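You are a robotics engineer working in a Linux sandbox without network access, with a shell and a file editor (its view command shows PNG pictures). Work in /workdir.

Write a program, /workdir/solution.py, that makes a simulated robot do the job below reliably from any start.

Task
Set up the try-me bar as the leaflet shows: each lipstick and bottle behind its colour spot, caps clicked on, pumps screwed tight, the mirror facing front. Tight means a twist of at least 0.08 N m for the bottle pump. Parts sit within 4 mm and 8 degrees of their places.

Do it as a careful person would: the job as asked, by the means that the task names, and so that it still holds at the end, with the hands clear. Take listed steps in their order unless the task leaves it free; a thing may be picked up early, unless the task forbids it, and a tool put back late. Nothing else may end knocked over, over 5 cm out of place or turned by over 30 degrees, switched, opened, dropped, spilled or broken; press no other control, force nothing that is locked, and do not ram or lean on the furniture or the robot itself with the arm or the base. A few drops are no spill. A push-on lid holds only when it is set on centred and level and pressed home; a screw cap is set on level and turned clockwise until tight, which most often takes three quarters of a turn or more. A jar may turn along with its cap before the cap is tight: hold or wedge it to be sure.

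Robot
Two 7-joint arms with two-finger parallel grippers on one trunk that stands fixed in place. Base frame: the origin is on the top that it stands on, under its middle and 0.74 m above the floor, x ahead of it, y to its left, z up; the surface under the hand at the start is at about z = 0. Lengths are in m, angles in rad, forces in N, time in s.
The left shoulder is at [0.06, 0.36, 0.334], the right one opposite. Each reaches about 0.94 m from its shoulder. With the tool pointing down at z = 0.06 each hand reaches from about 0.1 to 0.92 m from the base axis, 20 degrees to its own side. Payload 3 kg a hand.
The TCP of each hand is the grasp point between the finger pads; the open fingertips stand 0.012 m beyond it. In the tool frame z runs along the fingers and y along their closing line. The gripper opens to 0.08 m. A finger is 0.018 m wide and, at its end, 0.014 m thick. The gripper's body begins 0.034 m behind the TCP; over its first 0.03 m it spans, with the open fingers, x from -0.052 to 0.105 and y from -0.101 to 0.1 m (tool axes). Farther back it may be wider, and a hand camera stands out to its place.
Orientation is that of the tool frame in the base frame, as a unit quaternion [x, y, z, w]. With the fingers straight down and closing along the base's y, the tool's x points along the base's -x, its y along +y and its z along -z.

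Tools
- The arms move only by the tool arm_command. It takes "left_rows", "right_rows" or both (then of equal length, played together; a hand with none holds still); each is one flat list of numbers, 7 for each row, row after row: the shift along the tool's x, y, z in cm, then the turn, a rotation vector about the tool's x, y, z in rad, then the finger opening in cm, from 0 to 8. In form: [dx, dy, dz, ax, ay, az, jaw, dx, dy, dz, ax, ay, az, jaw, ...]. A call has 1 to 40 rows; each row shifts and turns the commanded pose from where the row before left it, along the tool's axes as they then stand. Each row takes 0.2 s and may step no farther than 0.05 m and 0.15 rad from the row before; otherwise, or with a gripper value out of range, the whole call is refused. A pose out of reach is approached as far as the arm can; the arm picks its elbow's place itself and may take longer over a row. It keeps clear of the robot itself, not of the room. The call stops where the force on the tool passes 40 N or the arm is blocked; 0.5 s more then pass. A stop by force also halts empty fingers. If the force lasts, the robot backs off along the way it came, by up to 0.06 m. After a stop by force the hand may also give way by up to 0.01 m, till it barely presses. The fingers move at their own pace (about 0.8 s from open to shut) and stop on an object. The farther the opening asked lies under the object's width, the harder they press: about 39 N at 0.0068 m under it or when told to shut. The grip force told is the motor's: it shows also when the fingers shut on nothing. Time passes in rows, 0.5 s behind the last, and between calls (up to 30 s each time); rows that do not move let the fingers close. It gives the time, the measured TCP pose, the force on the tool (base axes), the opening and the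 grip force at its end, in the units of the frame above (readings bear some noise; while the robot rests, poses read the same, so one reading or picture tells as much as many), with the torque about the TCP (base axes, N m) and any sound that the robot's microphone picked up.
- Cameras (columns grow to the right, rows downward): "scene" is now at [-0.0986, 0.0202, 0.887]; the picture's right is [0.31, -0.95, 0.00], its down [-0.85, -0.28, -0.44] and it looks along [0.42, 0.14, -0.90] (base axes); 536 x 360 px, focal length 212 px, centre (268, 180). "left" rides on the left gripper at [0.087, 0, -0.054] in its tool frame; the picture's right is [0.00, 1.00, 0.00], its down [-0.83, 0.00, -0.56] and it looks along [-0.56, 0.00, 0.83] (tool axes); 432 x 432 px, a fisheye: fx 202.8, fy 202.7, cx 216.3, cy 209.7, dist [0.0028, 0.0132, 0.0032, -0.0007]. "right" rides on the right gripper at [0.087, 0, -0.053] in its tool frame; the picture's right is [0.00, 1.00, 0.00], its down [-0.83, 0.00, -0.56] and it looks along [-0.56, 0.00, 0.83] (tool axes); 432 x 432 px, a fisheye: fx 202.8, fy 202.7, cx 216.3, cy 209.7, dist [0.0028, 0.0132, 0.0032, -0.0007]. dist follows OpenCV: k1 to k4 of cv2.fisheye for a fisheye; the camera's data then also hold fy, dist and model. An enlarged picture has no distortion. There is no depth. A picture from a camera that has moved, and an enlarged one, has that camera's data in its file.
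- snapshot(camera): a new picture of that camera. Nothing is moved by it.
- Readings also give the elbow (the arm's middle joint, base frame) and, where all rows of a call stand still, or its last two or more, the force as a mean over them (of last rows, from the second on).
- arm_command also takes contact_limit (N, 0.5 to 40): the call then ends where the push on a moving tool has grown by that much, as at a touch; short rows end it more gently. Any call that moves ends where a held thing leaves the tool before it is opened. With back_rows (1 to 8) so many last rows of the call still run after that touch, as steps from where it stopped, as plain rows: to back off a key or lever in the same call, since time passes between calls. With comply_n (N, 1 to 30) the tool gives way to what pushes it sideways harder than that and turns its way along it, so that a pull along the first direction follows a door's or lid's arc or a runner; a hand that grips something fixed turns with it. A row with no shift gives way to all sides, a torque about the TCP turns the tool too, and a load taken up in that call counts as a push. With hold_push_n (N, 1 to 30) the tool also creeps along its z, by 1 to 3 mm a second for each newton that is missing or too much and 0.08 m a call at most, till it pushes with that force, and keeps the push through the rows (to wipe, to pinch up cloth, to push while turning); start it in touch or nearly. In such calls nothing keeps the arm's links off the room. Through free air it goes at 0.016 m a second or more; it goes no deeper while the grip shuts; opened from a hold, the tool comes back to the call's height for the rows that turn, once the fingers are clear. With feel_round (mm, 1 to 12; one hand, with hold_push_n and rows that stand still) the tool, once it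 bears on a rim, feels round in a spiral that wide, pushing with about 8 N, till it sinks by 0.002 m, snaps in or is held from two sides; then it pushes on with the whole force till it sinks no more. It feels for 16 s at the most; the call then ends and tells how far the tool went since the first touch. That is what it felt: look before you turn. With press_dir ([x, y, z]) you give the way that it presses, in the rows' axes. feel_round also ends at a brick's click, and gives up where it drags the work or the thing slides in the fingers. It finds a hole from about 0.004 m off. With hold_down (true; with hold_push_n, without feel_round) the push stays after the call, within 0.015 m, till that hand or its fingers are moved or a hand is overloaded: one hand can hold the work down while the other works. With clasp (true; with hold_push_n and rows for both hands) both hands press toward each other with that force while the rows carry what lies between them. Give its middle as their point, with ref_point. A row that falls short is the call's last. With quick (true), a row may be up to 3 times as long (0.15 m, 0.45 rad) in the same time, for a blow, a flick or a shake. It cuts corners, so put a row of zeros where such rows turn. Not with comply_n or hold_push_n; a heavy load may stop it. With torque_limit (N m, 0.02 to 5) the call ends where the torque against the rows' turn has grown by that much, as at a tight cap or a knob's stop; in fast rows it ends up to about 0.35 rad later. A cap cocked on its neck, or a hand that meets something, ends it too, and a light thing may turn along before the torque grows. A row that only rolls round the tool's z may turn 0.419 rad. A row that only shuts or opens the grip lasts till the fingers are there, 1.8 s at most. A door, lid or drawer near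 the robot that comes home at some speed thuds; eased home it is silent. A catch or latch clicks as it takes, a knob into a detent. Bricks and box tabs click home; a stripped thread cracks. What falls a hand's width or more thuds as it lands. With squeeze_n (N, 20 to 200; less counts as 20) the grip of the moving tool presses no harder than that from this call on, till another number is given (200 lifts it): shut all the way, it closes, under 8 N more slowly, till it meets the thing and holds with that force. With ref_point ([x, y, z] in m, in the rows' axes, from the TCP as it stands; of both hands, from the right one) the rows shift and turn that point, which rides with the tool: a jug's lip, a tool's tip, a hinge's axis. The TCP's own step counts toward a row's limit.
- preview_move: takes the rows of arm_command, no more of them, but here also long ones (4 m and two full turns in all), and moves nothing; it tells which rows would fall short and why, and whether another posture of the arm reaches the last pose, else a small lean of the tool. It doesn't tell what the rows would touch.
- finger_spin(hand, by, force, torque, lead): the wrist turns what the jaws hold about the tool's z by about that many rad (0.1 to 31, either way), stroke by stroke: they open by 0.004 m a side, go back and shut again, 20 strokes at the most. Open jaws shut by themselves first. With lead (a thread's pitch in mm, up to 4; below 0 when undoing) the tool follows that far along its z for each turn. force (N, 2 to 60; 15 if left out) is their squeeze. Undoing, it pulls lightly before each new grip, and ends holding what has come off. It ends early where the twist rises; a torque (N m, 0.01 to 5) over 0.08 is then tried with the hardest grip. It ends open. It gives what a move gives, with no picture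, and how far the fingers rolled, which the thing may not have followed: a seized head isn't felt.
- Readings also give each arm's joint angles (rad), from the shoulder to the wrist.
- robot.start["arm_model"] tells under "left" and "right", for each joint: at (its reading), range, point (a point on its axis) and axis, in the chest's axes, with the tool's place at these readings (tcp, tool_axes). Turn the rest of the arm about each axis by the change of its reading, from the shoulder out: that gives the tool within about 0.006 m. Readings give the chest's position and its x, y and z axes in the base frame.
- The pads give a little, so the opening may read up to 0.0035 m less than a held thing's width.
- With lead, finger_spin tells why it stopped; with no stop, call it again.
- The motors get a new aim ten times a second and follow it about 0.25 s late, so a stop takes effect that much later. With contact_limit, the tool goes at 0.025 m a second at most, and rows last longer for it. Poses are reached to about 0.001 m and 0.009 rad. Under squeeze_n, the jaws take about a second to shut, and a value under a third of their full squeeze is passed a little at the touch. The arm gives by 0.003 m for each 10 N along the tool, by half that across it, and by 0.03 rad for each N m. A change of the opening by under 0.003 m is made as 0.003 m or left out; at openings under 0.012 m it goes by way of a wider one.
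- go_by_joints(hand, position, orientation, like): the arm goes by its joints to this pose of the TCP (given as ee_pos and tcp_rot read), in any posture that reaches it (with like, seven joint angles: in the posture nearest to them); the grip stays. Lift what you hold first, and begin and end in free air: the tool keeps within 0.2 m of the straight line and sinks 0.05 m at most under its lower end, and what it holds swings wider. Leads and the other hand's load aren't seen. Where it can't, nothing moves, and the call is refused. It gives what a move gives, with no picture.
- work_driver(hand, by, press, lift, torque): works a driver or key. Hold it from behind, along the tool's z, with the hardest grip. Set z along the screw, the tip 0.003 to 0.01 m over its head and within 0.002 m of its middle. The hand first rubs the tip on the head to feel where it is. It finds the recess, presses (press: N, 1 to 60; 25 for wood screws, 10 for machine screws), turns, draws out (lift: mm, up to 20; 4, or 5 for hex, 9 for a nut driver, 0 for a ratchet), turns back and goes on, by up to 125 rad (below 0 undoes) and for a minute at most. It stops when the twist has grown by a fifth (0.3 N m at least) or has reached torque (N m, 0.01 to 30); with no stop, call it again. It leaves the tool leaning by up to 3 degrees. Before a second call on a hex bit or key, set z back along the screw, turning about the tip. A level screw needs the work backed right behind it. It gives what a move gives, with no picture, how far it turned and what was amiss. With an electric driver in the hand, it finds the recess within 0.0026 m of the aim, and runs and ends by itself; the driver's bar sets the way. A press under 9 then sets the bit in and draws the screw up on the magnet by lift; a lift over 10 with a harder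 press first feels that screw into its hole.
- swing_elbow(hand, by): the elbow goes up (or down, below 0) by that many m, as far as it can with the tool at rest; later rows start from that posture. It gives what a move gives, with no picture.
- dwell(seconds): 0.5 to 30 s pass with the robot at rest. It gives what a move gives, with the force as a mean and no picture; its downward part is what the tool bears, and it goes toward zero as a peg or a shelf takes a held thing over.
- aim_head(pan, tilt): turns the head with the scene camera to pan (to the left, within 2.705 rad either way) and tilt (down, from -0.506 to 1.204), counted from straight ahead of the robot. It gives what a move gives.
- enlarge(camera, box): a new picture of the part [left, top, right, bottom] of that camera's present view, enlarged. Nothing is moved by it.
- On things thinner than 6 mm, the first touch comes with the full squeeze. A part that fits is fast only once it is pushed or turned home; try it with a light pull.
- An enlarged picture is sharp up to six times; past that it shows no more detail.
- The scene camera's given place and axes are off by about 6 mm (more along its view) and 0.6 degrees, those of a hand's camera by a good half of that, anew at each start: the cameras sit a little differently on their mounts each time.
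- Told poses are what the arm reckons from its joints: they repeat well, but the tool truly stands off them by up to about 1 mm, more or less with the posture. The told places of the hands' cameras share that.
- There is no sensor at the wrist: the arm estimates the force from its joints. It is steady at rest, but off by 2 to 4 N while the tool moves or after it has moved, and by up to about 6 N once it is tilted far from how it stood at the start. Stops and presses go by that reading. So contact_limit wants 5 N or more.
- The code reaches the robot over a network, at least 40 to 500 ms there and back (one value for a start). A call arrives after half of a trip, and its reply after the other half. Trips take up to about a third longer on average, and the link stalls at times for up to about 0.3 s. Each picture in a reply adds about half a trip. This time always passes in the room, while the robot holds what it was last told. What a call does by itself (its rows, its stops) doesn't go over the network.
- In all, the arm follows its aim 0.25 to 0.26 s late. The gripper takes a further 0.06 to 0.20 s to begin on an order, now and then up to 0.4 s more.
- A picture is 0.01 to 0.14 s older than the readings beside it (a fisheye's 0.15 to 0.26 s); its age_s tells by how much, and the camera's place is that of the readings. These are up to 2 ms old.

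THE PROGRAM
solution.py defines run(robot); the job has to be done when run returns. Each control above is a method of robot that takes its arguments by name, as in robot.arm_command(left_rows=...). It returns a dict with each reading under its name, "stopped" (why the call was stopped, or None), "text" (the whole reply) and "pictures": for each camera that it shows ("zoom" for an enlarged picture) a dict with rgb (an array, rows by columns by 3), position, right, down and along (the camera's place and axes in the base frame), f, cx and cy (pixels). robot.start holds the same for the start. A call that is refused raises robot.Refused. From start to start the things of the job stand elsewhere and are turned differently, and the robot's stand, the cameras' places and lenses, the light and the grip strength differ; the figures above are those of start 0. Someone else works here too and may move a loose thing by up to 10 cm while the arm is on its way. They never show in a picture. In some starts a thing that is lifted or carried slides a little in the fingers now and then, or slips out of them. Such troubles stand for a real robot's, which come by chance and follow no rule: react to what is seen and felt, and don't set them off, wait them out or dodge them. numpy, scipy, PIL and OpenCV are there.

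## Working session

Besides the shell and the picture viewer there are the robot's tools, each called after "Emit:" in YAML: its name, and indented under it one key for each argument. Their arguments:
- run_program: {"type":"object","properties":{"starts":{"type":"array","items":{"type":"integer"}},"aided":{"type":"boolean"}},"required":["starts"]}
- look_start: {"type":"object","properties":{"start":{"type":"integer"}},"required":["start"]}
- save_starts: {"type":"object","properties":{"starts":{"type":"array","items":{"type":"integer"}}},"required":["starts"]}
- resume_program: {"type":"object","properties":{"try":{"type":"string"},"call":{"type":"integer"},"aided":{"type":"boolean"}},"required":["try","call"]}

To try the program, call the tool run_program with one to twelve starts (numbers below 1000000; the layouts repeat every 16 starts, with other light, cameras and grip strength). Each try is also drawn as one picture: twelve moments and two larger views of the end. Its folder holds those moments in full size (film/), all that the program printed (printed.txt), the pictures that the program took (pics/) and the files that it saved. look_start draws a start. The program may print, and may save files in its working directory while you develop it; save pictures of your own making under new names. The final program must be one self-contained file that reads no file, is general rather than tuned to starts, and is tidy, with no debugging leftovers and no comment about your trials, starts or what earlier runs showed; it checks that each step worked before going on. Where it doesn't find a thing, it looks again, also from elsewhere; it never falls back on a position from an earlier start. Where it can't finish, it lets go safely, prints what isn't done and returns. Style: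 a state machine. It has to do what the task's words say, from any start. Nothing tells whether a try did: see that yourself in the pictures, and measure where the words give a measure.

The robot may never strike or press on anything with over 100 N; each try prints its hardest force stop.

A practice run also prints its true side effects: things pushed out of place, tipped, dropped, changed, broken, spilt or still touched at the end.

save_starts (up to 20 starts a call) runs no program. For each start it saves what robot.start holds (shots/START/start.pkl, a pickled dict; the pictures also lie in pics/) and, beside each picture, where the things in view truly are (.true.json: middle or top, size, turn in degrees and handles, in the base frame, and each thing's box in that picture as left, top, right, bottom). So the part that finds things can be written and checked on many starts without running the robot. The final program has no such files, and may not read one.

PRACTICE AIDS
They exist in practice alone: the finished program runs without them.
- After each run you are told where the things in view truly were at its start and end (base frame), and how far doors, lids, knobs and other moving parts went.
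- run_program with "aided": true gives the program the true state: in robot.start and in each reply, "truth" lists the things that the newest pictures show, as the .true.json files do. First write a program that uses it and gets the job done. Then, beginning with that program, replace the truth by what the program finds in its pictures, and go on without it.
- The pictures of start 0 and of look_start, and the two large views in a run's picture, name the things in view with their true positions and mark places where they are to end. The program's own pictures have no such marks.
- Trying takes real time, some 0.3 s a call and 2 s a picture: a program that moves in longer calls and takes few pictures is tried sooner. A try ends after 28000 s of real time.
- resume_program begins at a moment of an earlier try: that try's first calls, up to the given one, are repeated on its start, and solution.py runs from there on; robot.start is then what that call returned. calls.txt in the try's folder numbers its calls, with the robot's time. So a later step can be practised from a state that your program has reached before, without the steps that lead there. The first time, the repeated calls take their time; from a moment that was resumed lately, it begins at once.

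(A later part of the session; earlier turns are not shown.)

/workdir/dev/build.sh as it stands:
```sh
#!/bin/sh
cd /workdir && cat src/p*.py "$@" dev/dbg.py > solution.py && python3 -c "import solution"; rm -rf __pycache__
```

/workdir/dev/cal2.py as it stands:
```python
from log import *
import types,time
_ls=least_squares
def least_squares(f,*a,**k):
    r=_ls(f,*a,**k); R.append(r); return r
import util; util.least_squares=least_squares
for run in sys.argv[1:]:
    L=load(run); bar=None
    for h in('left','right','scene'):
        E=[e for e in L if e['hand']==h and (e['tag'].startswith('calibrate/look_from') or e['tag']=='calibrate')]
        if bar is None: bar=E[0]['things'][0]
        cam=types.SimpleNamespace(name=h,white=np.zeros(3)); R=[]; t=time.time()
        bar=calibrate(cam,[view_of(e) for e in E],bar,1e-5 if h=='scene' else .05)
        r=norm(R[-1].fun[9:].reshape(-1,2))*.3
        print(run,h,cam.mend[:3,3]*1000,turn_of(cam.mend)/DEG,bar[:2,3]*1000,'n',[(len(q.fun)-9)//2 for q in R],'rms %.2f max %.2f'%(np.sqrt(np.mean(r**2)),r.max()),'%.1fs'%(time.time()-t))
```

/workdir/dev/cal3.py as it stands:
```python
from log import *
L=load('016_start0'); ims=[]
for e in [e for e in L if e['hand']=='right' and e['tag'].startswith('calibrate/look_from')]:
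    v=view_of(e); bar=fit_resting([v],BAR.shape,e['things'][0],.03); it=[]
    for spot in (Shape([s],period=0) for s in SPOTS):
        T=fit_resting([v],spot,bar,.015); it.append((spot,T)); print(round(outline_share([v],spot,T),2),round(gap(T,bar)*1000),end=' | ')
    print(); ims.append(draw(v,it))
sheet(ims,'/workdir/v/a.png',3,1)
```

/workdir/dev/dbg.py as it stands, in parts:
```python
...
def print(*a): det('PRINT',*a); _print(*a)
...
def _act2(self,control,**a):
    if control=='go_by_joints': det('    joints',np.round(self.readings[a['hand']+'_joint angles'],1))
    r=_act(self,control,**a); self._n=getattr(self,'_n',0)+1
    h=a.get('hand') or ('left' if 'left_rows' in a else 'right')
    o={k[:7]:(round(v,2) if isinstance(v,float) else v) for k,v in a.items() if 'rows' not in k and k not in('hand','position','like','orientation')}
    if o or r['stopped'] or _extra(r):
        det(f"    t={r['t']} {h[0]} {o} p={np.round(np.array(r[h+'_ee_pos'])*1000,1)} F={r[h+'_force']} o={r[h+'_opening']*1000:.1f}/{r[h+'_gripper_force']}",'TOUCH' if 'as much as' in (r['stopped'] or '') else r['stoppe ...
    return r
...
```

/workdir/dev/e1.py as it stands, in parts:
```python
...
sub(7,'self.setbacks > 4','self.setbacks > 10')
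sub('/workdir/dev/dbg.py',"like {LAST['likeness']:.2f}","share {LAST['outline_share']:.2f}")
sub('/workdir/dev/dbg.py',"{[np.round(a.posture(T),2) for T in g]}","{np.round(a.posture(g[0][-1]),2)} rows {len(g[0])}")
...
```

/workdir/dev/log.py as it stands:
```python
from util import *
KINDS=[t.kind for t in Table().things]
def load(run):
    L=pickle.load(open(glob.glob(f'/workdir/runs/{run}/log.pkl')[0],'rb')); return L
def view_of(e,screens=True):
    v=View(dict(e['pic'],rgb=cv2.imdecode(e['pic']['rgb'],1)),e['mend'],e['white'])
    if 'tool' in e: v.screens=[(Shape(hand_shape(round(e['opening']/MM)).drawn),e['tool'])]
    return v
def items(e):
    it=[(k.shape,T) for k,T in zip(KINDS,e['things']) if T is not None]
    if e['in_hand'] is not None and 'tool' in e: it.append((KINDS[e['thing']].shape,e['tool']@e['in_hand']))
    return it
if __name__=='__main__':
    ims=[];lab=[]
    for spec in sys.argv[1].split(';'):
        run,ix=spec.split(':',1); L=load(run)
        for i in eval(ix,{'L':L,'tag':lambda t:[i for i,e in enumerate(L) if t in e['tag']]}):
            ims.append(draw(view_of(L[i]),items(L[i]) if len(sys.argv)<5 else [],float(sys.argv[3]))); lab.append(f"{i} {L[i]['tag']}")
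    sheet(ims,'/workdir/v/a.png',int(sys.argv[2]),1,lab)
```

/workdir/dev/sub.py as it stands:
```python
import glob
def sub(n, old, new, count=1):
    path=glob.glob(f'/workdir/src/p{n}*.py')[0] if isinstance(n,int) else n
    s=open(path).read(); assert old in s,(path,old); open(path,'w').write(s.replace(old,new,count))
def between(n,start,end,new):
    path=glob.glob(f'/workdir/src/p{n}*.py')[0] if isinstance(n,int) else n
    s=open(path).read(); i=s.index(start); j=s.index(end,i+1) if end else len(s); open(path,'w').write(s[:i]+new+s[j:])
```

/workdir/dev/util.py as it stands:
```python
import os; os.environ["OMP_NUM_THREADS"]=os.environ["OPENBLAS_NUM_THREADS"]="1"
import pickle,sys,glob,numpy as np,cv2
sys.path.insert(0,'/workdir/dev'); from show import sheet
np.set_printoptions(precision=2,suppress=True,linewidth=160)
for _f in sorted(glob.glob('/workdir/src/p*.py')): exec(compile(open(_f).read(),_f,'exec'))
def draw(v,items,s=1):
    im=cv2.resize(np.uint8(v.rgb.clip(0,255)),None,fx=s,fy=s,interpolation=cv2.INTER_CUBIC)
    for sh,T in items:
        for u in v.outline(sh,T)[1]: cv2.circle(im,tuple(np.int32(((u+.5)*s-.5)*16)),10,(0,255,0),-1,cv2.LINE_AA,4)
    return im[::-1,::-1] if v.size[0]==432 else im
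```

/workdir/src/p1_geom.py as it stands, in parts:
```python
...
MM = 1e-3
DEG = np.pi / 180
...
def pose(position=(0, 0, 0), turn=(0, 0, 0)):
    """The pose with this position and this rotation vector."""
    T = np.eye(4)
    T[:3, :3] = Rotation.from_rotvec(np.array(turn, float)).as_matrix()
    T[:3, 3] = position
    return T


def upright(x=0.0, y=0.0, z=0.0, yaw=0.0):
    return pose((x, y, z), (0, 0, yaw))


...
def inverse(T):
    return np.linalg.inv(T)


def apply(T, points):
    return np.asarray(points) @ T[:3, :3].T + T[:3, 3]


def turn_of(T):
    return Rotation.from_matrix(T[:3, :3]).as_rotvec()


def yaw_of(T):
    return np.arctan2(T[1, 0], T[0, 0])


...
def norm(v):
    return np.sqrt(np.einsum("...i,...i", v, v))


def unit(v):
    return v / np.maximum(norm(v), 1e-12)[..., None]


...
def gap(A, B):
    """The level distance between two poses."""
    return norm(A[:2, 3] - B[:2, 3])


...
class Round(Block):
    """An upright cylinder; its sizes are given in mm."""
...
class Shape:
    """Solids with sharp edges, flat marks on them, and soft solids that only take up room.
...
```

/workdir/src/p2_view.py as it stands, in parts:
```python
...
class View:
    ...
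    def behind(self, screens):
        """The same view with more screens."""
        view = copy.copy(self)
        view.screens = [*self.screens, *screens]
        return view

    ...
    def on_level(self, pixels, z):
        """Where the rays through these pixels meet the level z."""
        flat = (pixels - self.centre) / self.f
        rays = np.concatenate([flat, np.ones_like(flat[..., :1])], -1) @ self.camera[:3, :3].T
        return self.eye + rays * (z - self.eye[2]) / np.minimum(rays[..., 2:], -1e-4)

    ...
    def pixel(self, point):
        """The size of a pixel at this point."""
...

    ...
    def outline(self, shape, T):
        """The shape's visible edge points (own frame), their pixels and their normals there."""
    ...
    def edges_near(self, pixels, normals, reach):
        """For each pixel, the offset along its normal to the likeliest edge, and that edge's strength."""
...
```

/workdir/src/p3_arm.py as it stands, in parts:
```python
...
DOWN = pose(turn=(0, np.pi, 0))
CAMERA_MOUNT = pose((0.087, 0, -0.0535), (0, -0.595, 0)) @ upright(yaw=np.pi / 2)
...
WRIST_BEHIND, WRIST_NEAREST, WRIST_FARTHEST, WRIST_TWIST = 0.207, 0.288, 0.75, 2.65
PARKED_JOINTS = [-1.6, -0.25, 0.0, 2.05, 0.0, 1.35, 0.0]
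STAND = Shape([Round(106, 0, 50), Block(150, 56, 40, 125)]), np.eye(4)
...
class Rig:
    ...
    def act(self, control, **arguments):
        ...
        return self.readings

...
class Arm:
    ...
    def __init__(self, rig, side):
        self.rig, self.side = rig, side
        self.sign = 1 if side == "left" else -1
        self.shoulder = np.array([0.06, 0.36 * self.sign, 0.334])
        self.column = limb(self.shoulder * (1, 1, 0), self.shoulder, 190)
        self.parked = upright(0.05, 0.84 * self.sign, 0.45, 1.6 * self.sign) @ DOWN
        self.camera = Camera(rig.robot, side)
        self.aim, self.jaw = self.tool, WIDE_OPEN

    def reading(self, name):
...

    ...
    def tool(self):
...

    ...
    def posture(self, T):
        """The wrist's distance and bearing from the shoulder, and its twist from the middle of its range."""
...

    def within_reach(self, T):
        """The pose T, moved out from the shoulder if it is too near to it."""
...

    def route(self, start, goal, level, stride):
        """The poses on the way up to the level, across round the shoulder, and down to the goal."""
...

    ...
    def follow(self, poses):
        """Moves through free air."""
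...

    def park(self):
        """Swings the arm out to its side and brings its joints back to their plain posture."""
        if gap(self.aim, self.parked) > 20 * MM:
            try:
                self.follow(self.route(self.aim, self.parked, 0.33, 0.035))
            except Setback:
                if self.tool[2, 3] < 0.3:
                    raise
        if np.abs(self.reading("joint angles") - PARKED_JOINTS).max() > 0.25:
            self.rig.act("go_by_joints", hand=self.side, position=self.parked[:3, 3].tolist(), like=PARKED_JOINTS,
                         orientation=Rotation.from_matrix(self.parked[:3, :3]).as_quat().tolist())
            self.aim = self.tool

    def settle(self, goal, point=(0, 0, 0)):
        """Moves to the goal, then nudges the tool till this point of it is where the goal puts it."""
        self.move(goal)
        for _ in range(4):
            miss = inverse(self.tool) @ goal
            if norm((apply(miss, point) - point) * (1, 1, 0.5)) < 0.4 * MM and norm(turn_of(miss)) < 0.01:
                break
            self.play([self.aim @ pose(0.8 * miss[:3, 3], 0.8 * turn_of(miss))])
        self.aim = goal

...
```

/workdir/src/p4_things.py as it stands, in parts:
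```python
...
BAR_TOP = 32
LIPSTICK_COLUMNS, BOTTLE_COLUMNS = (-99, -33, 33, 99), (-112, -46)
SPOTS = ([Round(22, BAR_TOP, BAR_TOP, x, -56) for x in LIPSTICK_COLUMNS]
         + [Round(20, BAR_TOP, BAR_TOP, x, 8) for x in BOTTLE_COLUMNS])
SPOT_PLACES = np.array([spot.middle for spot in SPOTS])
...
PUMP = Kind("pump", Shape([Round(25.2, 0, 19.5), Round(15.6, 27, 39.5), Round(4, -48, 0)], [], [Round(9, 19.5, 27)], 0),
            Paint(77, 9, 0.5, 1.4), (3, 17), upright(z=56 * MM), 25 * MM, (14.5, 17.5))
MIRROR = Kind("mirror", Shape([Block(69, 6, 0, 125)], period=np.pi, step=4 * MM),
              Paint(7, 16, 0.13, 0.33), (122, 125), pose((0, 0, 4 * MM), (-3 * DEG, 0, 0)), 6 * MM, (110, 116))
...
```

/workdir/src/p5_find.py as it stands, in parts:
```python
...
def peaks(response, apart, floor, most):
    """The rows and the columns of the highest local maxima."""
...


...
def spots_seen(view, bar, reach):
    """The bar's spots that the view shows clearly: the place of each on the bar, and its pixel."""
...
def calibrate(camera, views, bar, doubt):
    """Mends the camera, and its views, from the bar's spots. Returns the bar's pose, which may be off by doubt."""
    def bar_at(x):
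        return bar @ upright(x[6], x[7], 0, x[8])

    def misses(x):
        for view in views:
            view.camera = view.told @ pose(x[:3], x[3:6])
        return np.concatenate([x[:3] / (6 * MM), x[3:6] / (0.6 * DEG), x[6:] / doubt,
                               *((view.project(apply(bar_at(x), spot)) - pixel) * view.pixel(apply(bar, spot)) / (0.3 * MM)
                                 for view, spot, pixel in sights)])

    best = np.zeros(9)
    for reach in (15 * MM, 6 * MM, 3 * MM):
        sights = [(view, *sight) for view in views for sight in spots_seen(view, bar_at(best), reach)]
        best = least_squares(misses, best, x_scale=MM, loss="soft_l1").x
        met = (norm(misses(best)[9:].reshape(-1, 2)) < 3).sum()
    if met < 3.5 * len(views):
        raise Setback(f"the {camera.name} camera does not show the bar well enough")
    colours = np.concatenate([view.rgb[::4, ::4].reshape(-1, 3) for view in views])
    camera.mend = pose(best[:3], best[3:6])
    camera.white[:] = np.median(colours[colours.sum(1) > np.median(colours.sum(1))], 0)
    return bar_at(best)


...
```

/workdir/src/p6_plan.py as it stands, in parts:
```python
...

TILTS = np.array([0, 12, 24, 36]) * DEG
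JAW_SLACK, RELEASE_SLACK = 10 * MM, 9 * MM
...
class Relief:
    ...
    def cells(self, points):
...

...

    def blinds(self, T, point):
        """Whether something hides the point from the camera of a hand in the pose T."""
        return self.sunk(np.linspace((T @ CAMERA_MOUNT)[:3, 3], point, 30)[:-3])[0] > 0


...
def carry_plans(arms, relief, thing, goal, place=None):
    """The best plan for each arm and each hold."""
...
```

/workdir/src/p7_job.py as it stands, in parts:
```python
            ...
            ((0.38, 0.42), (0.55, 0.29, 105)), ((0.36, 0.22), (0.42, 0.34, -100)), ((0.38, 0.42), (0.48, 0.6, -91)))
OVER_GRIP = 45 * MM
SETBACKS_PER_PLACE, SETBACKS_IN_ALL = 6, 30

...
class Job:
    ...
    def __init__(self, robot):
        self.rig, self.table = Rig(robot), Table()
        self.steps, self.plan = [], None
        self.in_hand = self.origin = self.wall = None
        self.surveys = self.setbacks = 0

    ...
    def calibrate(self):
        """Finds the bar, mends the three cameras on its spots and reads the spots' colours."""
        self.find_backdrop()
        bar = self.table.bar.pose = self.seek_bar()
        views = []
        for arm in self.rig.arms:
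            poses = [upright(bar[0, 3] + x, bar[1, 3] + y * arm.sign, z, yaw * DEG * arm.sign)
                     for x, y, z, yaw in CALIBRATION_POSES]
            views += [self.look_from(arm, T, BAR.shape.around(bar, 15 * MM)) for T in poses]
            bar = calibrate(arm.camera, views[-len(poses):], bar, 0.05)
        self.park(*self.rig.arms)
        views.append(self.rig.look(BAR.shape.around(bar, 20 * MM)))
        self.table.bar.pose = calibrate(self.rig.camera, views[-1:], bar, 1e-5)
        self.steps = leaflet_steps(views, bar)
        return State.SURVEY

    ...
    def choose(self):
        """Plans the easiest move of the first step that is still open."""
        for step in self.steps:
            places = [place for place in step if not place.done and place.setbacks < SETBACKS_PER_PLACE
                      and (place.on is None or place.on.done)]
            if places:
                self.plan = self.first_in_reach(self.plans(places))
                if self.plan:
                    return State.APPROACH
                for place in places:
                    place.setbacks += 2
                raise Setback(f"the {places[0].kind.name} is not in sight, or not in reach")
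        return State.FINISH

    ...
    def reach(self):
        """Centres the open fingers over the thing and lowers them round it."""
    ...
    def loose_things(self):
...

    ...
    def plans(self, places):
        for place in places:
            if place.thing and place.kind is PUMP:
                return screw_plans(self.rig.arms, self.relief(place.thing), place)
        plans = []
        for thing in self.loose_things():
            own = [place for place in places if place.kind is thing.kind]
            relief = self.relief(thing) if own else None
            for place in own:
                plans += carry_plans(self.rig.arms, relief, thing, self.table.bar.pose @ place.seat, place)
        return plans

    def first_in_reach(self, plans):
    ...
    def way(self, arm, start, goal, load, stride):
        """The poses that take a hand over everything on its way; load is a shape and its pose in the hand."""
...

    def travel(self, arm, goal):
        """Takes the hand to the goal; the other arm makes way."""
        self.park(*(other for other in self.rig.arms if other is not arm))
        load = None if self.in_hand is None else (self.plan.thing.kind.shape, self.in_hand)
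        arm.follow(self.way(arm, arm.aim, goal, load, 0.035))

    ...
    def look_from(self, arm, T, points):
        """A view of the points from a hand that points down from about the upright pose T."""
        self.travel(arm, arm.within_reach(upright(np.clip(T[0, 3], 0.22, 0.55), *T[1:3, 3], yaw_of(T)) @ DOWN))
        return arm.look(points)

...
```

View /workdir/v/a.png

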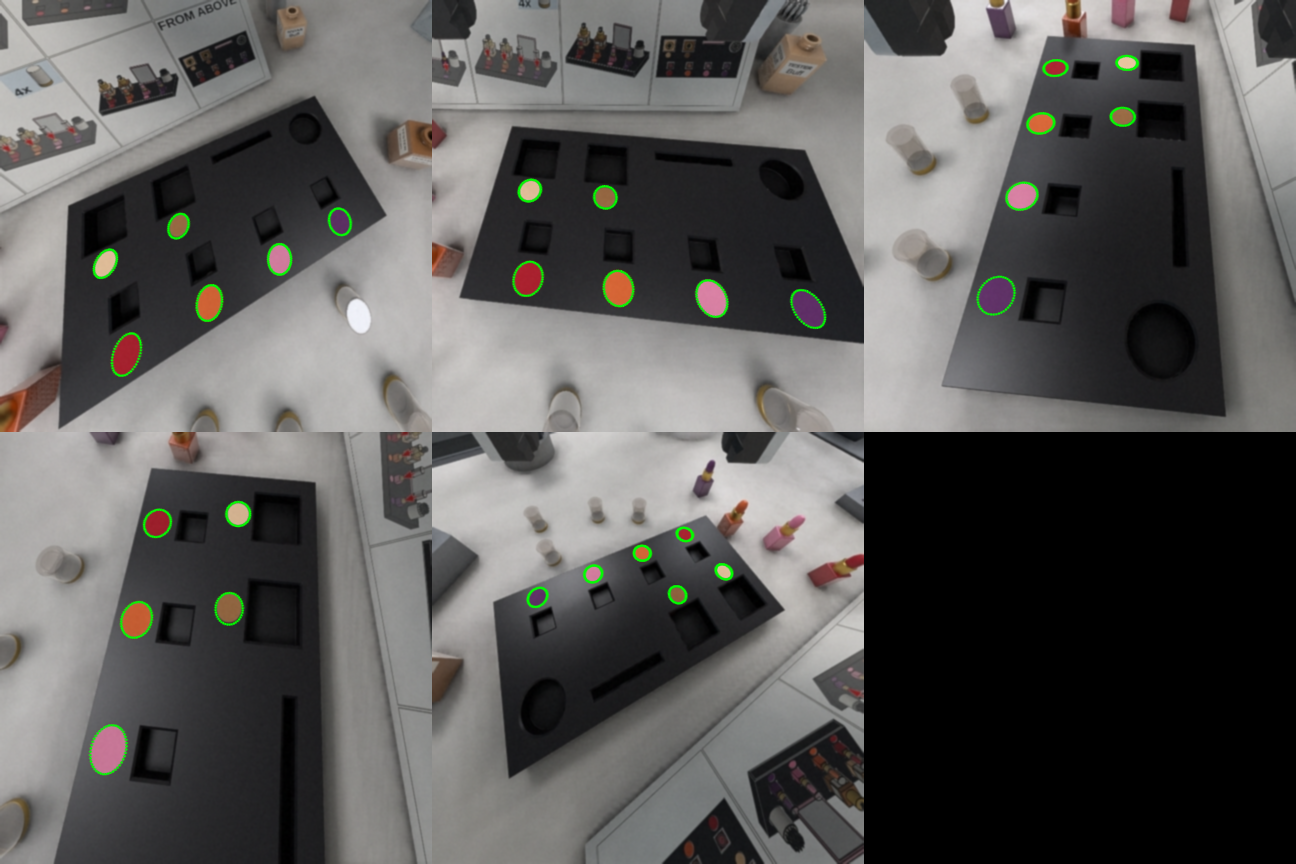

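```bash
cd /workdir/dev && cat > cal4.py <<'E'
from log import *
for run in sys.argv[1:]:
  L=load(run)
  for h in('left','right'):
    E=[e for e in L if e['hand']==h and e['tag'].startswith('calibrate/look_from')]; V=[view_of(e) for e in E]; bar=E[0]['things'][0]
    S=[(e,v,*s) for e,v in zip(E,V) for s in spots_seen(v,bar,.015)]
    def res(x,free):
        x=x*free; o=[]
        for e,v,p,u in S:
            C=e['tool']@CAMERA_MOUNT; C[:3,3]=v.told[:3,3]
            d=unit(np.r_[(u-v.centre)/v.f,1])@v.told[:3,:3].T@C[:3,:3]
            q=apply(inverse(C@pose(x[:3],x[3:6]))@bar@upright(x[6],x[7],x[11],x[8]),p)
            th=np.arccos(d[2]); a=unit(d[:2])*th*(1+x[9]+x[10]*th**2)+x[12:14]; b=unit(q[:2])*np.arccos(unit(q)[2])
            o.append((a-b)*norm(q)*1000)
        return np.ravel(o)
    for fr in ([0,0,0,0,0],[1,0,0,0,0],[1,1,0,1,1],[0,0,1,0,0]):
        r=least_squares(res,np.zeros(14),x_scale=.001,args=(np.array([1]*9+fr),))
        print(run,h,r.x[:3]*1000,r.x[3:6]/DEG,r.x[9:]*1000,'rms %.2f'%np.sqrt(2*np.mean(r.fun**2)))
    print('   axes vs mount',[np.round(turn_of(inverse(e['tool']@CAMERA_MOUNT)@v.told)/DEG,1) for e,v in zip(E,V)][:2])
E
python3 cal4.py 016_start0 017_start0 016_start1 016_start3
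```

```text
016_start0 left [-3.46 -2.77 -0.78] [-0.58  0.19 -0.1 ] [0. 0. 0. 0. 0.] rms 0.30
016_start0 left [-3.11 -2.45 -2.48] [-0.52  0.11 -0.1 ] [-5.68  0.    0.    0.    0.  ] rms 0.29
016_start0 left [-3.08 -3.59 -3.04] [-0.05 -0.34 -0.13] [ -9.87   5.94 -95.99   7.38  11.65] rms 0.24
016_start0 left [ -3.69  31.78 -51.03] [-0.49  0.2  -0.06] [-381.38    0.     60.84    0.      0.  ] rms 0.26
   axes vs mount [array([-0.3,  0. ,  0. ]), array([-0.1,  0. ,  0. ])]
016_start0 right [-0.6   4.11 14.64] [-0.39  0.09 -0.79] [0. 0. 0. 0. 0.] rms 0.22
016_start0 right [-0.65  4.14 14.45] [-0.38  0.1  -0.79] [-0.64  0.    0.    0.    0.  ] rms 0.22
016_start0 right [-0.57  3.91 15.21] [-0.2   0.23 -0.77] [  2.1   -0.71 -95.49  -2.44   3.72] rms 0.21
016_start0 right [ -0.54  25.74 -17.53] [-0.41  0.05 -0.75] [ 0.12  0.   38.7   0.    0.  ] rms 0.20
   axes vs mount [array([-0.2, -0. ,  0.1]), array([-0.2,  0. ,  0.1])]
017_start0 left [-3.81 -2.15 -0.2 ] [-0.45  0.26  0.02] [0. 0. 0. 0. 0.] rms 0.23
017_start0 left [-3.55 -1.93 -1.35] [-0.41  0.21  0.01] [-3.86  0.    0.    0.    0.  ] rms 0.22
017_start0 left [-3.44 -2.33 -1.58] [-0.29  0.18  0.02] [  -5.36    1.93 -110.93   -0.01    3.36] rms 0.21
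017_start0 left [ -3.73   8.45 -15.81] [-0.43  0.25  0.01] [ 0.    0.   18.79  0.    0.  ] rms 0.22
   axes vs mount [array([-0.1, -0.1,  0. ]), array([-0.1, -0.1, -0. ])]
017_start0 right [-0.58  3.82 14.53] [-0.43 -0.06 -0.64] [0. 0. 0. 0. 0.] rms 0.25
017_start0 right [-0.56  3.81 14.64] [-0.44 -0.06 -0.64] [0.35 0.   0.   0.   0.  ] rms 0.25
017_start0 right [-0.42  4.13 15.26] [-0.44  0.06 -0.6 ] [  3.22  -2.28 160.07  -2.84  -1.21] rms 0.24
017_start0 right [ -0.67  25.97 -17.78] [-0.39 -0.05 -0.61] [ 0.    0.   39.06  0.    0.  ] rms 0.23
   axes vs mount [array([-0.2, -0. , -0. ]), array([-0.2, -0. ,  0.1])]
016_start1 left [ -2.37  -4.61 -10.91] [-0.26  0.2  -0.24] [0. 0. 0. 0. 0.] rms 0.42
016_start1 left [ -1.73  -3.99 -14.67] [-0.15  0.06 -0.25] [-11.54   0.     0.     0.     0.  ] rms 0.39
016_start1 left [ -0.86  -5.98 -17.09] [ 0.34  0.13 -0.09] [ -21.45    7.67 -602.75   -5.02   14.61] rms 0.37
016_start1 left [  -1.38  194.78 -303.92] [-0.16  0.12 -0.1 ] [  0.     0.   354.39   0.     0.  ] rms 0.38
   axes vs mount [array([-0.3, -0.2,  0.1]), array([-0.2, -0.1,  0.1])]
016_start1 right [ 2.53  0.52 -3.99] [ 0.19 -0.04  0.13] [0. 0. 0. 0. 0.] rms 0.26
016_start1 right [ 2.64  0.45 -3.44] [ 0.17 -0.06  0.13] [1.75 0.   0.   0.   0.  ] rms 0.26
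016_start1 right [ 2.41 -0.94 -4.26] [0.6  0.31 0.14] [ -2.88   6.17 -32.    -5.07  11.89] rms 0.19
016_start1 right [  2.54 -34.2   47.97] [ 0.24 -0.    0.07] [ -0.     0.   -62.47   0.     0.  ] rms 0.23
   axes vs mount [array([-0.1, -0. ,  0.1]), array([-0.3, -0.1,  0.1])]
016_start3 left [-2.14  3.73 -4.42] [-0.29  0.26 -0.32] [0. 0. 0. 0. 0.] rms 0.38
016_start3 left [-2.13  3.74 -4.48] [-0.29  0.26 -0.32] [-0.2  0.   0.   0.   0. ] rms 0.38
016_start3 left [ -1.46   0.8  -10.83] [ 0.2  -0.27 -0.08] [-25.24  14.42 474.01   4.53  17.85] rms 0.32
016_start3 left [  -1.71  108.11 -158.36] [-0.27  0.19 -0.34] [  0.     0.   185.91   0.     0.  ] rms 0.37
   axes vs mount [array([-0., -0.,  0.]), array([-0.1,  0. , -0. ])]
016_start3 right [-4.35 -1.54  1.44] [-0.26  0.    0.09] [0. 0. 0. 0. 0.] rms 0.21
016_start3 right [-4.33 -1.56  1.5 ] [-0.27  0.    0.09] [0.21 0.   0.   0.   0.  ] rms 0.21
016_start3 right [-4.41 -1.32  0.95] [-0.4  -0.12  0.07] [ -1.65   0.14 -80.16   2.43  -3.07] rms 0.21
016_start3 right [ -4.26 -17.9   25.68] [-0.25 -0.01  0.08] [  0.     0.   -29.21   0.     0.  ] rms 0.21
   axes vs mount [array([-0. ,  0. , -0.1]), array([-0.1,  0. ,  0. ])]
```

```bash
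cd /workdir/dev && python3 - <<'E'
from sub import *
sub(5,'x_scale=MM, loss="soft_l1").x','x_scale=MM, loss="soft_l1", f_scale=reach / MM).x')
E
sed -i "s/'n',\[(len(q.fun)-9)\/\/2 for q in R\]/'n',[((len(q.fun)-9)\/\/2,q.nfev,q.status) for q in R]/" cal2.py; python3 cal2.py 016_start0 017_start0 016_start1 016_start2 016_start3 016_start4 016_start5 017_start5
```

```text
016_start0 left [-3.13 -2.41 -0.73] [-0.51  0.12 -0.11] [367.65  36.98] n [(25, 9, 2), (25, 4, 2), (25, 4, 2)] rms 0.32 max 0.64 1.0sTraceback (most recent call last):
  File "/workdir/dev/cal2.py", line 13, in <module>
    bar=calibrate(cam,[view_of(e) for e in E],bar,1e-5 if h=='scene' else .05)
  File "/workdir/src/p5_find.py", line 76, in calibrate
    raise Setback(f"the {camera.name} camera does not show the bar well enough")
util.Setback: the right camera does not show the bar well enough
```

```bash
cd /workdir/dev && sed 's/R.append(r); return r/R.append(r); print(r.x*1000,len(r.fun),r.nfev,r.status,r.cost); return r/' cal2.py > /tmp/c.py && cp /tmp/c.py cal5.py && python3 cal5.py 016_start0
```

```text
[-3.21 -2.68 -0.82 -9.89  2.3  -1.73  8.45  4.83  6.05] 59 9 2 15.479041990747517
[-3.13 -2.38 -0.73 -8.84  2.18 -1.86  8.41  4.88  6.37] 59 4 2 14.753084205388788
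[-3.13 -2.41 -0.73 -8.93  2.15 -1.89  8.42  4.87  6.34] 59 4 2 14.208442406457364
016_start0 left [-3.13 -2.41 -0.73] [-0.51  0.12 -0.11] [367.65  36.98] n [(25, 9, 2), (25, 4, 2), (25, 4, 2)] rms 0.32 max 0.64 0.9s
[ -0.88   4.05  14.6   -6.86   2.43 -13.01  -0.06   0.73   3.41] 63 10 2 11.151483308497385
[ -0.64   3.69  14.1   -8.25   1.98 -14.22  -0.09   0.7    4.86] 41 4 2 12.859126240336007
[ -0.99   4.13  14.37  -6.47   2.09 -12.04  -0.12   0.71   4.35] 41 5 2 11.080122740359412Traceback (most recent call last):
  File "/workdir/dev/cal5.py", line 13, in <module>
    bar=calibrate(cam,[view_of(e) for e in E],bar,1e-5 if h=='scene' else .05)
  File "/workdir/src/p5_find.py", line 76, in calibrate
    raise Setback(f"the {camera.name} camera does not show the bar well enough")
util.Setback: the right camera does not show the bar well enough
```

```bash
cd /workdir/dev && sed -e "s/v=view_of(e); bar=fit_resting(\[v\],BAR.shape,e\['things'\]\[0\],.03)/v=view_of(e); v.camera=v.told@pose(np.array([-.9,4,14.6])*MM,np.array([-6.9,2.4,-13])*MM); bar=fit_resting([v],BAR.shape,e['things'][0]@upright(.0084,.0055,0,.01),.012)/" -e 's/bar,.015)/bar,.006)/' cal3.py > cal5.py && python3 cal5.py
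```

```text
0.82 0 | 0.82 0 | 0.82 0 | 0.71 0 | 0.51 0 | 0.45 1 | 
0.82 0 | 0.82 0 | 0.82 0 | 0.61 1 | 0.53 0 | 0.41 1 | 
0.57 1 | 0.82 0 | 0.82 0 | 0.45 1 | 0.55 2 | 0.45 1 | 
0.82 0 | 0.66 1 | 0.52 1 | 0.0 9 | 0.45 1 | 0.35 2 | 
0.41 2 | 0.82 1 | 0.82 1 | 0.45 2 | 0.63 1 | 0.49 1 | 
```

View /workdir/v/a.png

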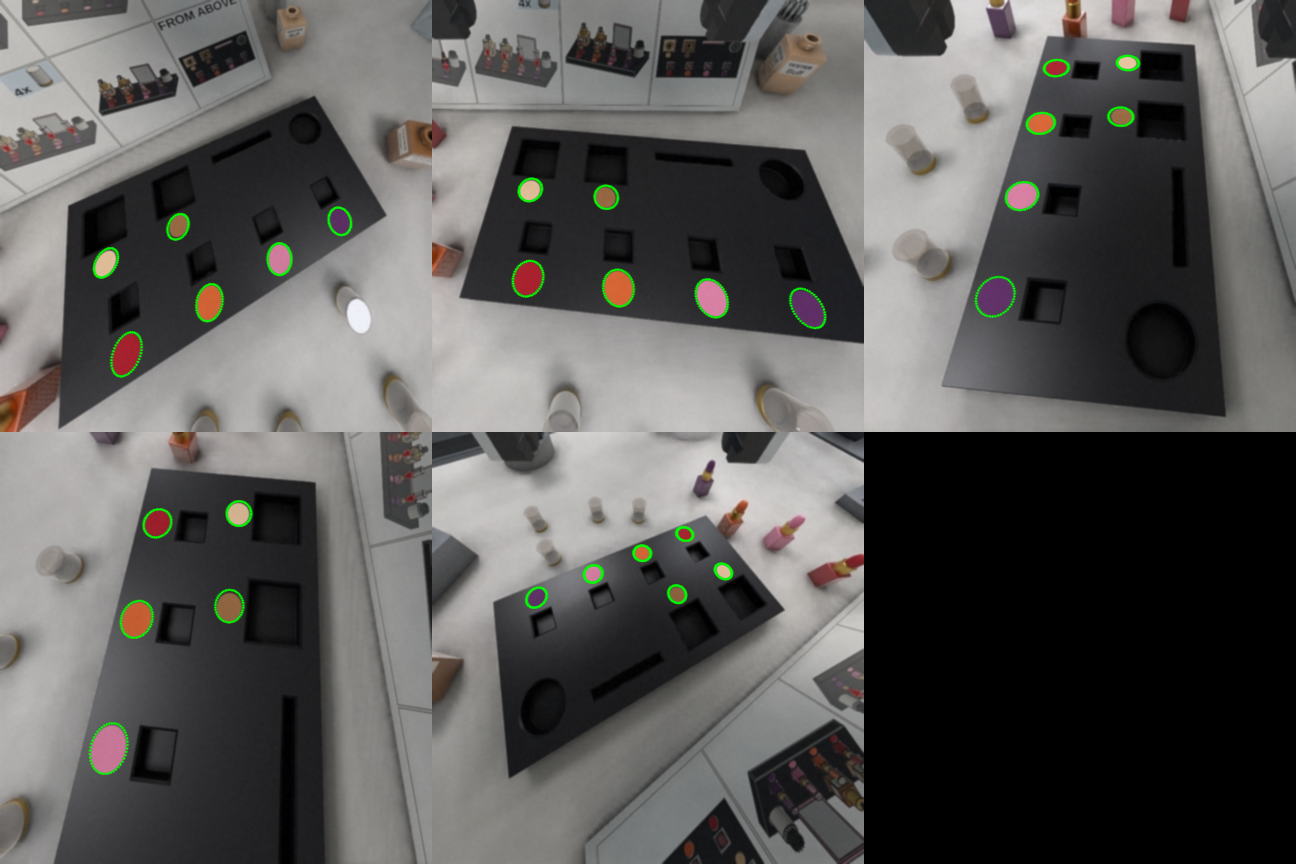

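```bash
cd /workdir/dev && cat > cal6.py <<'E'
from log import *
for run in ('016_start2','016_start4','017_start5'):
  L=load(run); mend={h:[e['mend'] for e in L if e['hand']==h][-1] for h in('left','right','scene')}; bar=L[-1]['things'][0]
  for tag in('calibrate/look_from','seat/measure_bar','calibrate'):
    D=[[] for s in SPOTS]
    for e in L:
      if e['tag']==tag:
        v=view_of(dict(e,mend=mend[e['hand']])).behind(items(e)[1:])
        for k,s in enumerate(SPOTS):
            pts,px,n=v.outline(Shape([s],period=0),bar)
            if len(pts)<38: continue
            o,st=v.edges_near(px,n,3*MM/v.pixel(apply(bar,s.middle))); P=v.on_level(px+o[:,None]*n,.032)[:,:2]*1000
            r=least_squares(lambda x:norm(P-x[:2])-x[2],[*P.mean(0),10],loss='cauchy',f_scale=.2); D[k].append(2*r.x[2])
    print(run,tag,np.array([np.median(d) for d in D]))
E
python3 cal6.py
```

```text
016_start2 calibrate/look_from [21.79 21.51 21.51 21.25 18.86 18.45]
016_start2 seat/measure_bar [21.49 21.42 21.53 21.32 18.62 18.41]
016_start2 calibrate [21.95 21.73 21.88 21.45 19.04 18.6 ]
016_start4 calibrate/look_from [22.   21.79 21.68 21.16 19.3  18.71]
016_start4 seat/measure_bar [21.6  21.48 21.73 21.54 18.88 18.57]
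016_start4 calibrate [22.16 21.89 22.08 21.52 19.26 18.71]
017_start5 calibrate/look_from [21.65 21.59 21.53 21.16 19.11 18.55]
017_start5 seat/measure_bar [21.38 21.45 21.66 21.42 18.47 18.27]
017_start5 calibrate [21.89 21.71 21.82 21.4  18.93 18.55]
```

```bash
cd /workdir/dev && python3 - <<'E'
from sub import *
sub(4,'Round(22, BAR_TOP','Round(21.5, BAR_TOP'); sub(4,'Round(20, BAR_TOP','Round(18.6, BAR_TOP')
E
python3 cal2.py 016_start0 017_start0 016_start1 016_start2 016_start3 016_start4 016_start5 017_start5 | sed 's/n \[.*\] rms/rms/'
```

```text
016_start0 left [-3.38 -2.1  -0.58] [-0.48  0.2  -0.13] [367.69  37.04] rms 0.23 max 0.44 0.9s
016_start0 right [-0.63  3.93 14.44] [-0.43  0.11 -0.78] [368.35  37.02] rms 0.22 max 0.63 1.0s
016_start0 scene [ 3.44 -1.23 -2.35] [ 0.13  0.37 -0.44] [368.35  37.02] rms 0.04 max 0.06 0.2s
017_start0 left [-3.78 -2.06 -0.26] [-0.46  0.27  0.  ] [367.4   36.15] rms 0.18 max 0.38 1.0s
017_start0 right [-0.59  3.78 14.48] [-0.44 -0.04 -0.65] [368.99  37.06] rms 0.18 max 0.34 0.9s
017_start0 scene [ 3.32 -1.83 -1.81] [ 0.13  0.38 -0.31] [368.99  37.06] rms 0.05 max 0.06 0.2s
016_start1 left [ -1.57  -3.57 -10.84] [-0.1   0.03 -0.3 ] [366.89  97.42] rms 0.12 max 0.30 0.9s
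016_start1 right [ 2.4   0.53 -3.92] [ 0.17 -0.02  0.14] [367.24  97.22] rms 0.13 max 0.33 1.0s
016_start1 scene [ 0.94 -3.39 -2.31] [0.44 0.11 0.15] [367.24  97.22] rms 0.04 max 0.06 0.2s
016_start2 left [-3.08 -2.6   3.14] [-0.25 -0.37  0.02] [367.06  31.95] rms 0.17 max 0.47 1.0s
016_start2 right [ 2.   -3.87 -2.28] [ 0.42 -0.58 -0.11] [367.07  32.13] rms 0.15 max 0.29 1.0s
016_start2 scene [-2.14 -0.11  6.44] [-0.01 -0.4  -0.48] [367.07  32.13] rms 0.04 max 0.07 0.2s
016_start3 left [-2.55  3.37 -4.45] [-0.39  0.27 -0.15] [348.71  51.36] rms 0.16 max 0.28 1.0s
016_start3 right [-4.11 -1.9   1.16] [-0.35 -0.05  0.09] [349.44  51.04] rms 0.18 max 0.67 0.9s
016_start3 scene [-0.26  1.87 11.33] [-0.26  0.03  0.1 ] [349.44  51.04] rms 0.06 max 0.11 0.2s
016_start4 left [2.18 0.55 3.37] [-0.32 -0.45 -0.24] [349.81 -10.69] rms 0.17 max 0.38 1.0s
016_start4 right [-3.59  0.58 -2.98] [-0.24  0.14 -0.04] [350.14 -10.1 ] rms 0.20 max 0.46 1.0s
016_start4 scene [ 0.06  1.   -6.04] [-0.01 -0.09  0.08] [350.14 -10.1 ] rms 0.03 max 0.06 0.2s
016_start5 left [ 2.14  1.5  -1.29] [-0.13 -0.24  0.1 ] [323.8  64.5] rms 0.15 max 0.43 0.9s
016_start5 right [-1.02 -0.23 -3.33] [ 0.   -0.37  0.11] [324.54  63.51] rms 0.14 max 0.25 0.9s
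016_start5 scene [0.32 0.58 5.07] [0.04 0.34 0.35] [324.54  63.51] rms 0.04 max 0.06 0.2s
017_start5 left [ 1.65  1.13 -1.36] [-0.22 -0.17  0.2 ] [323.95  64.49] rms 0.18 max 0.32 1.0s
017_start5 right [-1.83 -0.49 -3.88] [-0.1  -0.22  0.21] [324.52  63.51] rms 0.20 max 0.43 1.0s
017_start5 scene [0.41 0.51 5.07] [0.04 0.33 0.32] [324.52  63.51] rms 0.04 max 0.05 0.2s
```

```bash
cd /workdir/dev && cat > e3.py <<'E'
from sub import *
sub(3,'PARKED_JOINTS = [-1.6, -0.25, 0.0, 2.05, 0.0, 1.35, 0.0]','PLAIN_POSE, PLAIN_JOINTS = upright(0.48, 0, 0.45) @ DOWN, (-0.25, 0.0, 2.05, 0.0, 1.35, 0.0)')
sub(3,'        self.parked = upright(0.05, 0.84 * self.sign, 0.45, 1.6 * self.sign) @ DOWN\n','')
between(3,'    def park','    def settle','''    def swing(self, bearing):
        """Lifts the hand high and swings it round the shoulder to this bearing, in the arm's plain posture."""
        now = self.posture(self.aim)[1]
        bearings = np.linspace(now, bearing, int(abs(bearing - now) / 1.4) + 2)
        poses = [upright(*self.shoulder[:2], 0, b) @ PLAIN_POSE for b in bearings]
        if norm((self.aim - poses[0])[:3, 3]) > 20 * MM:
            try:
                self.follow(self.route(self.aim, poses[0], 0.33, 0.035))
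            except Setback:
                if self.tool[2, 3] < 0.3:
                    raise
        for b, T in zip(bearings[1:], poses[1:]):
            joints = [float(-self.sign * b), *PLAIN_JOINTS]
            if np.abs(self.reading("joint angles") - joints).max() > 0.2:
                self.rig.act("go_by_joints", hand=self.side, position=T[:3, 3].tolist(), like=joints,
                             orientation=Rotation.from_matrix(T[:3, :3]).as_quat().tolist())
                self.aim = self.tool

    def park(self):
        self.swing(1.6 * self.sign)

''')
sub(7,'''        self.park(*self.rig.arms)
        for plan in sorted((plan for plan in plans if plan.cost < np.inf), key=lambda plan: plan.cost):
            arm, pick = plan.arm, plan.thing.pose @ plan.hold
''','''        for plan in sorted((plan for plan in plans if plan.cost < np.inf), key=lambda plan: plan.cost)[:12]:
            arm, pick = plan.arm, plan.thing.pose @ plan.hold
            self.make_way(arm)
            arm.swing(np.mean([arm.posture(T @ plan.hold)[1] for T in (plan.thing.pose, plan.goal) if T is not None]))
''')
between(7,'    def park','    def way','''    def make_way(self, arm=None):
        """Parks each arm but this one."""
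        for other in sorted(self.rig.arms, key=lambda other: other.sign * other.aim[1, 3]):
            if other is not arm:
                other.park()

''')
sub(7,'''        """Takes the hand to the goal; the other arm makes way."""
        self.park(*(other for other in self.rig.arms if other is not arm))
''','')
sub(7,'self.park(*self.rig.arms)','self.make_way()',9)
sub(7,'''        self.travel(arm, arm.within_reach(upright(np.clip(T[0, 3], 0.22, 0.55), *T[1:3, 3], yaw_of(T)) @ DOWN))
''','''        goal = arm.within_reach(upright(np.clip(T[0, 3], 0.22, 0.55), *T[1:3, 3], yaw_of(T)) @ DOWN)
        self.make_way(arm)
        if abs(arm.posture(goal)[1] - arm.posture(arm.aim)[1]) > 0.9:
            arm.swing(arm.posture(goal)[1])
        self.travel(arm, goal)
''')
sub(7,'''        plans = []
        for thing in self.loose_things():
            own = [place for place in places if place.kind is thing.kind]
            relief = self.relief(thing) if own else None
            for place in own:
                plans += carry_plans(self.rig.arms, relief, thing, self.table.bar.pose @ place.seat, place)
        return plans
''','''        plans, wanted = [], [thing for thing in self.loose_things() if any(place.kind is thing.kind for place in places)]
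        for thing in wanted:
            relief = self.relief(thing)
            for place in places:
                if place.kind is thing.kind:
                    plans += carry_plans(self.rig.arms, relief, thing, self.table.bar.pose @ place.seat, place)
        return plans

    def clearing_plans(self, places):
        """The plans to put a wanted thing, or one that stands in its way, on a free spot of the table."""
        wanted = [thing for thing in self.loose_things() if any(place.kind is thing.kind for place in places)]
        for thing in self.loose_things():
            distance = min((gap(thing.pose, other.pose) for other in wanted), default=np.inf)
            if distance < 0.13 and thing.kind.grips and thing.kind not in (MIRROR, PUMP) and thing not in self.cleared:
                relief = self.relief(thing)
                for spot in relief.free_spots():
                    for plan in carry_plans(self.rig.arms, relief, thing, upright(*spot, 0, yaw_of(self.table.bar.pose))):
                        plan.cost += CLEARING_COST + 150 * distance
                        yield plan
''')
sub(7,'''                self.plan = self.first_in_reach(self.plans(places))
                if self.plan:
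''','''                plans = list(self.plans(places))
                self.plan = (self.first_in_reach(plan for plan in plans if plan.cost < CLEARING_COST)
                             or self.first_in_reach([*plans, *self.clearing_plans(places)]))
                if self.plan:
                    if not self.plan.place:
                        self.cleared.add(self.plan.thing)
''')
sub(7,'self.steps, self.plan = [], None','self.steps, self.plan, self.cleared = [], None, set()')
sub(7,'OVER_GRIP = 45 * MM','OVER_GRIP = 45 * MM\nCLEARING_COST = 16')
sub(6,'[0, 12, 24, 36]','[0, 12, 24, 36, 48]')
sub(6,'''    def blinds(''','''    def free_spots(self):
        """The middles of the widest free areas of the table within easy reach."""
        near, far = np.transpose(self.cells(np.array([(0.2, -0.5), (0.55, 0.55)])))
        free = ndimage.distance_transform_edt(self.layers[..., 0] == 0)[near[0]:far[0], near[1]:far[1]]
        return (np.transpose(peaks(np.float32(free), 15, 25, 8)) + near) * self.CELL + self.LOW

    def blinds(''')
sub('/workdir/dev/dbg.py',"    if control=='go_by_joints': det","    if control=='go_by_joints' and abs(self.readings[a['hand']+'_joint angles'][2])>.8: det")
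E
python3 e3.py && ./build.sh
```

```text
(no output)
```

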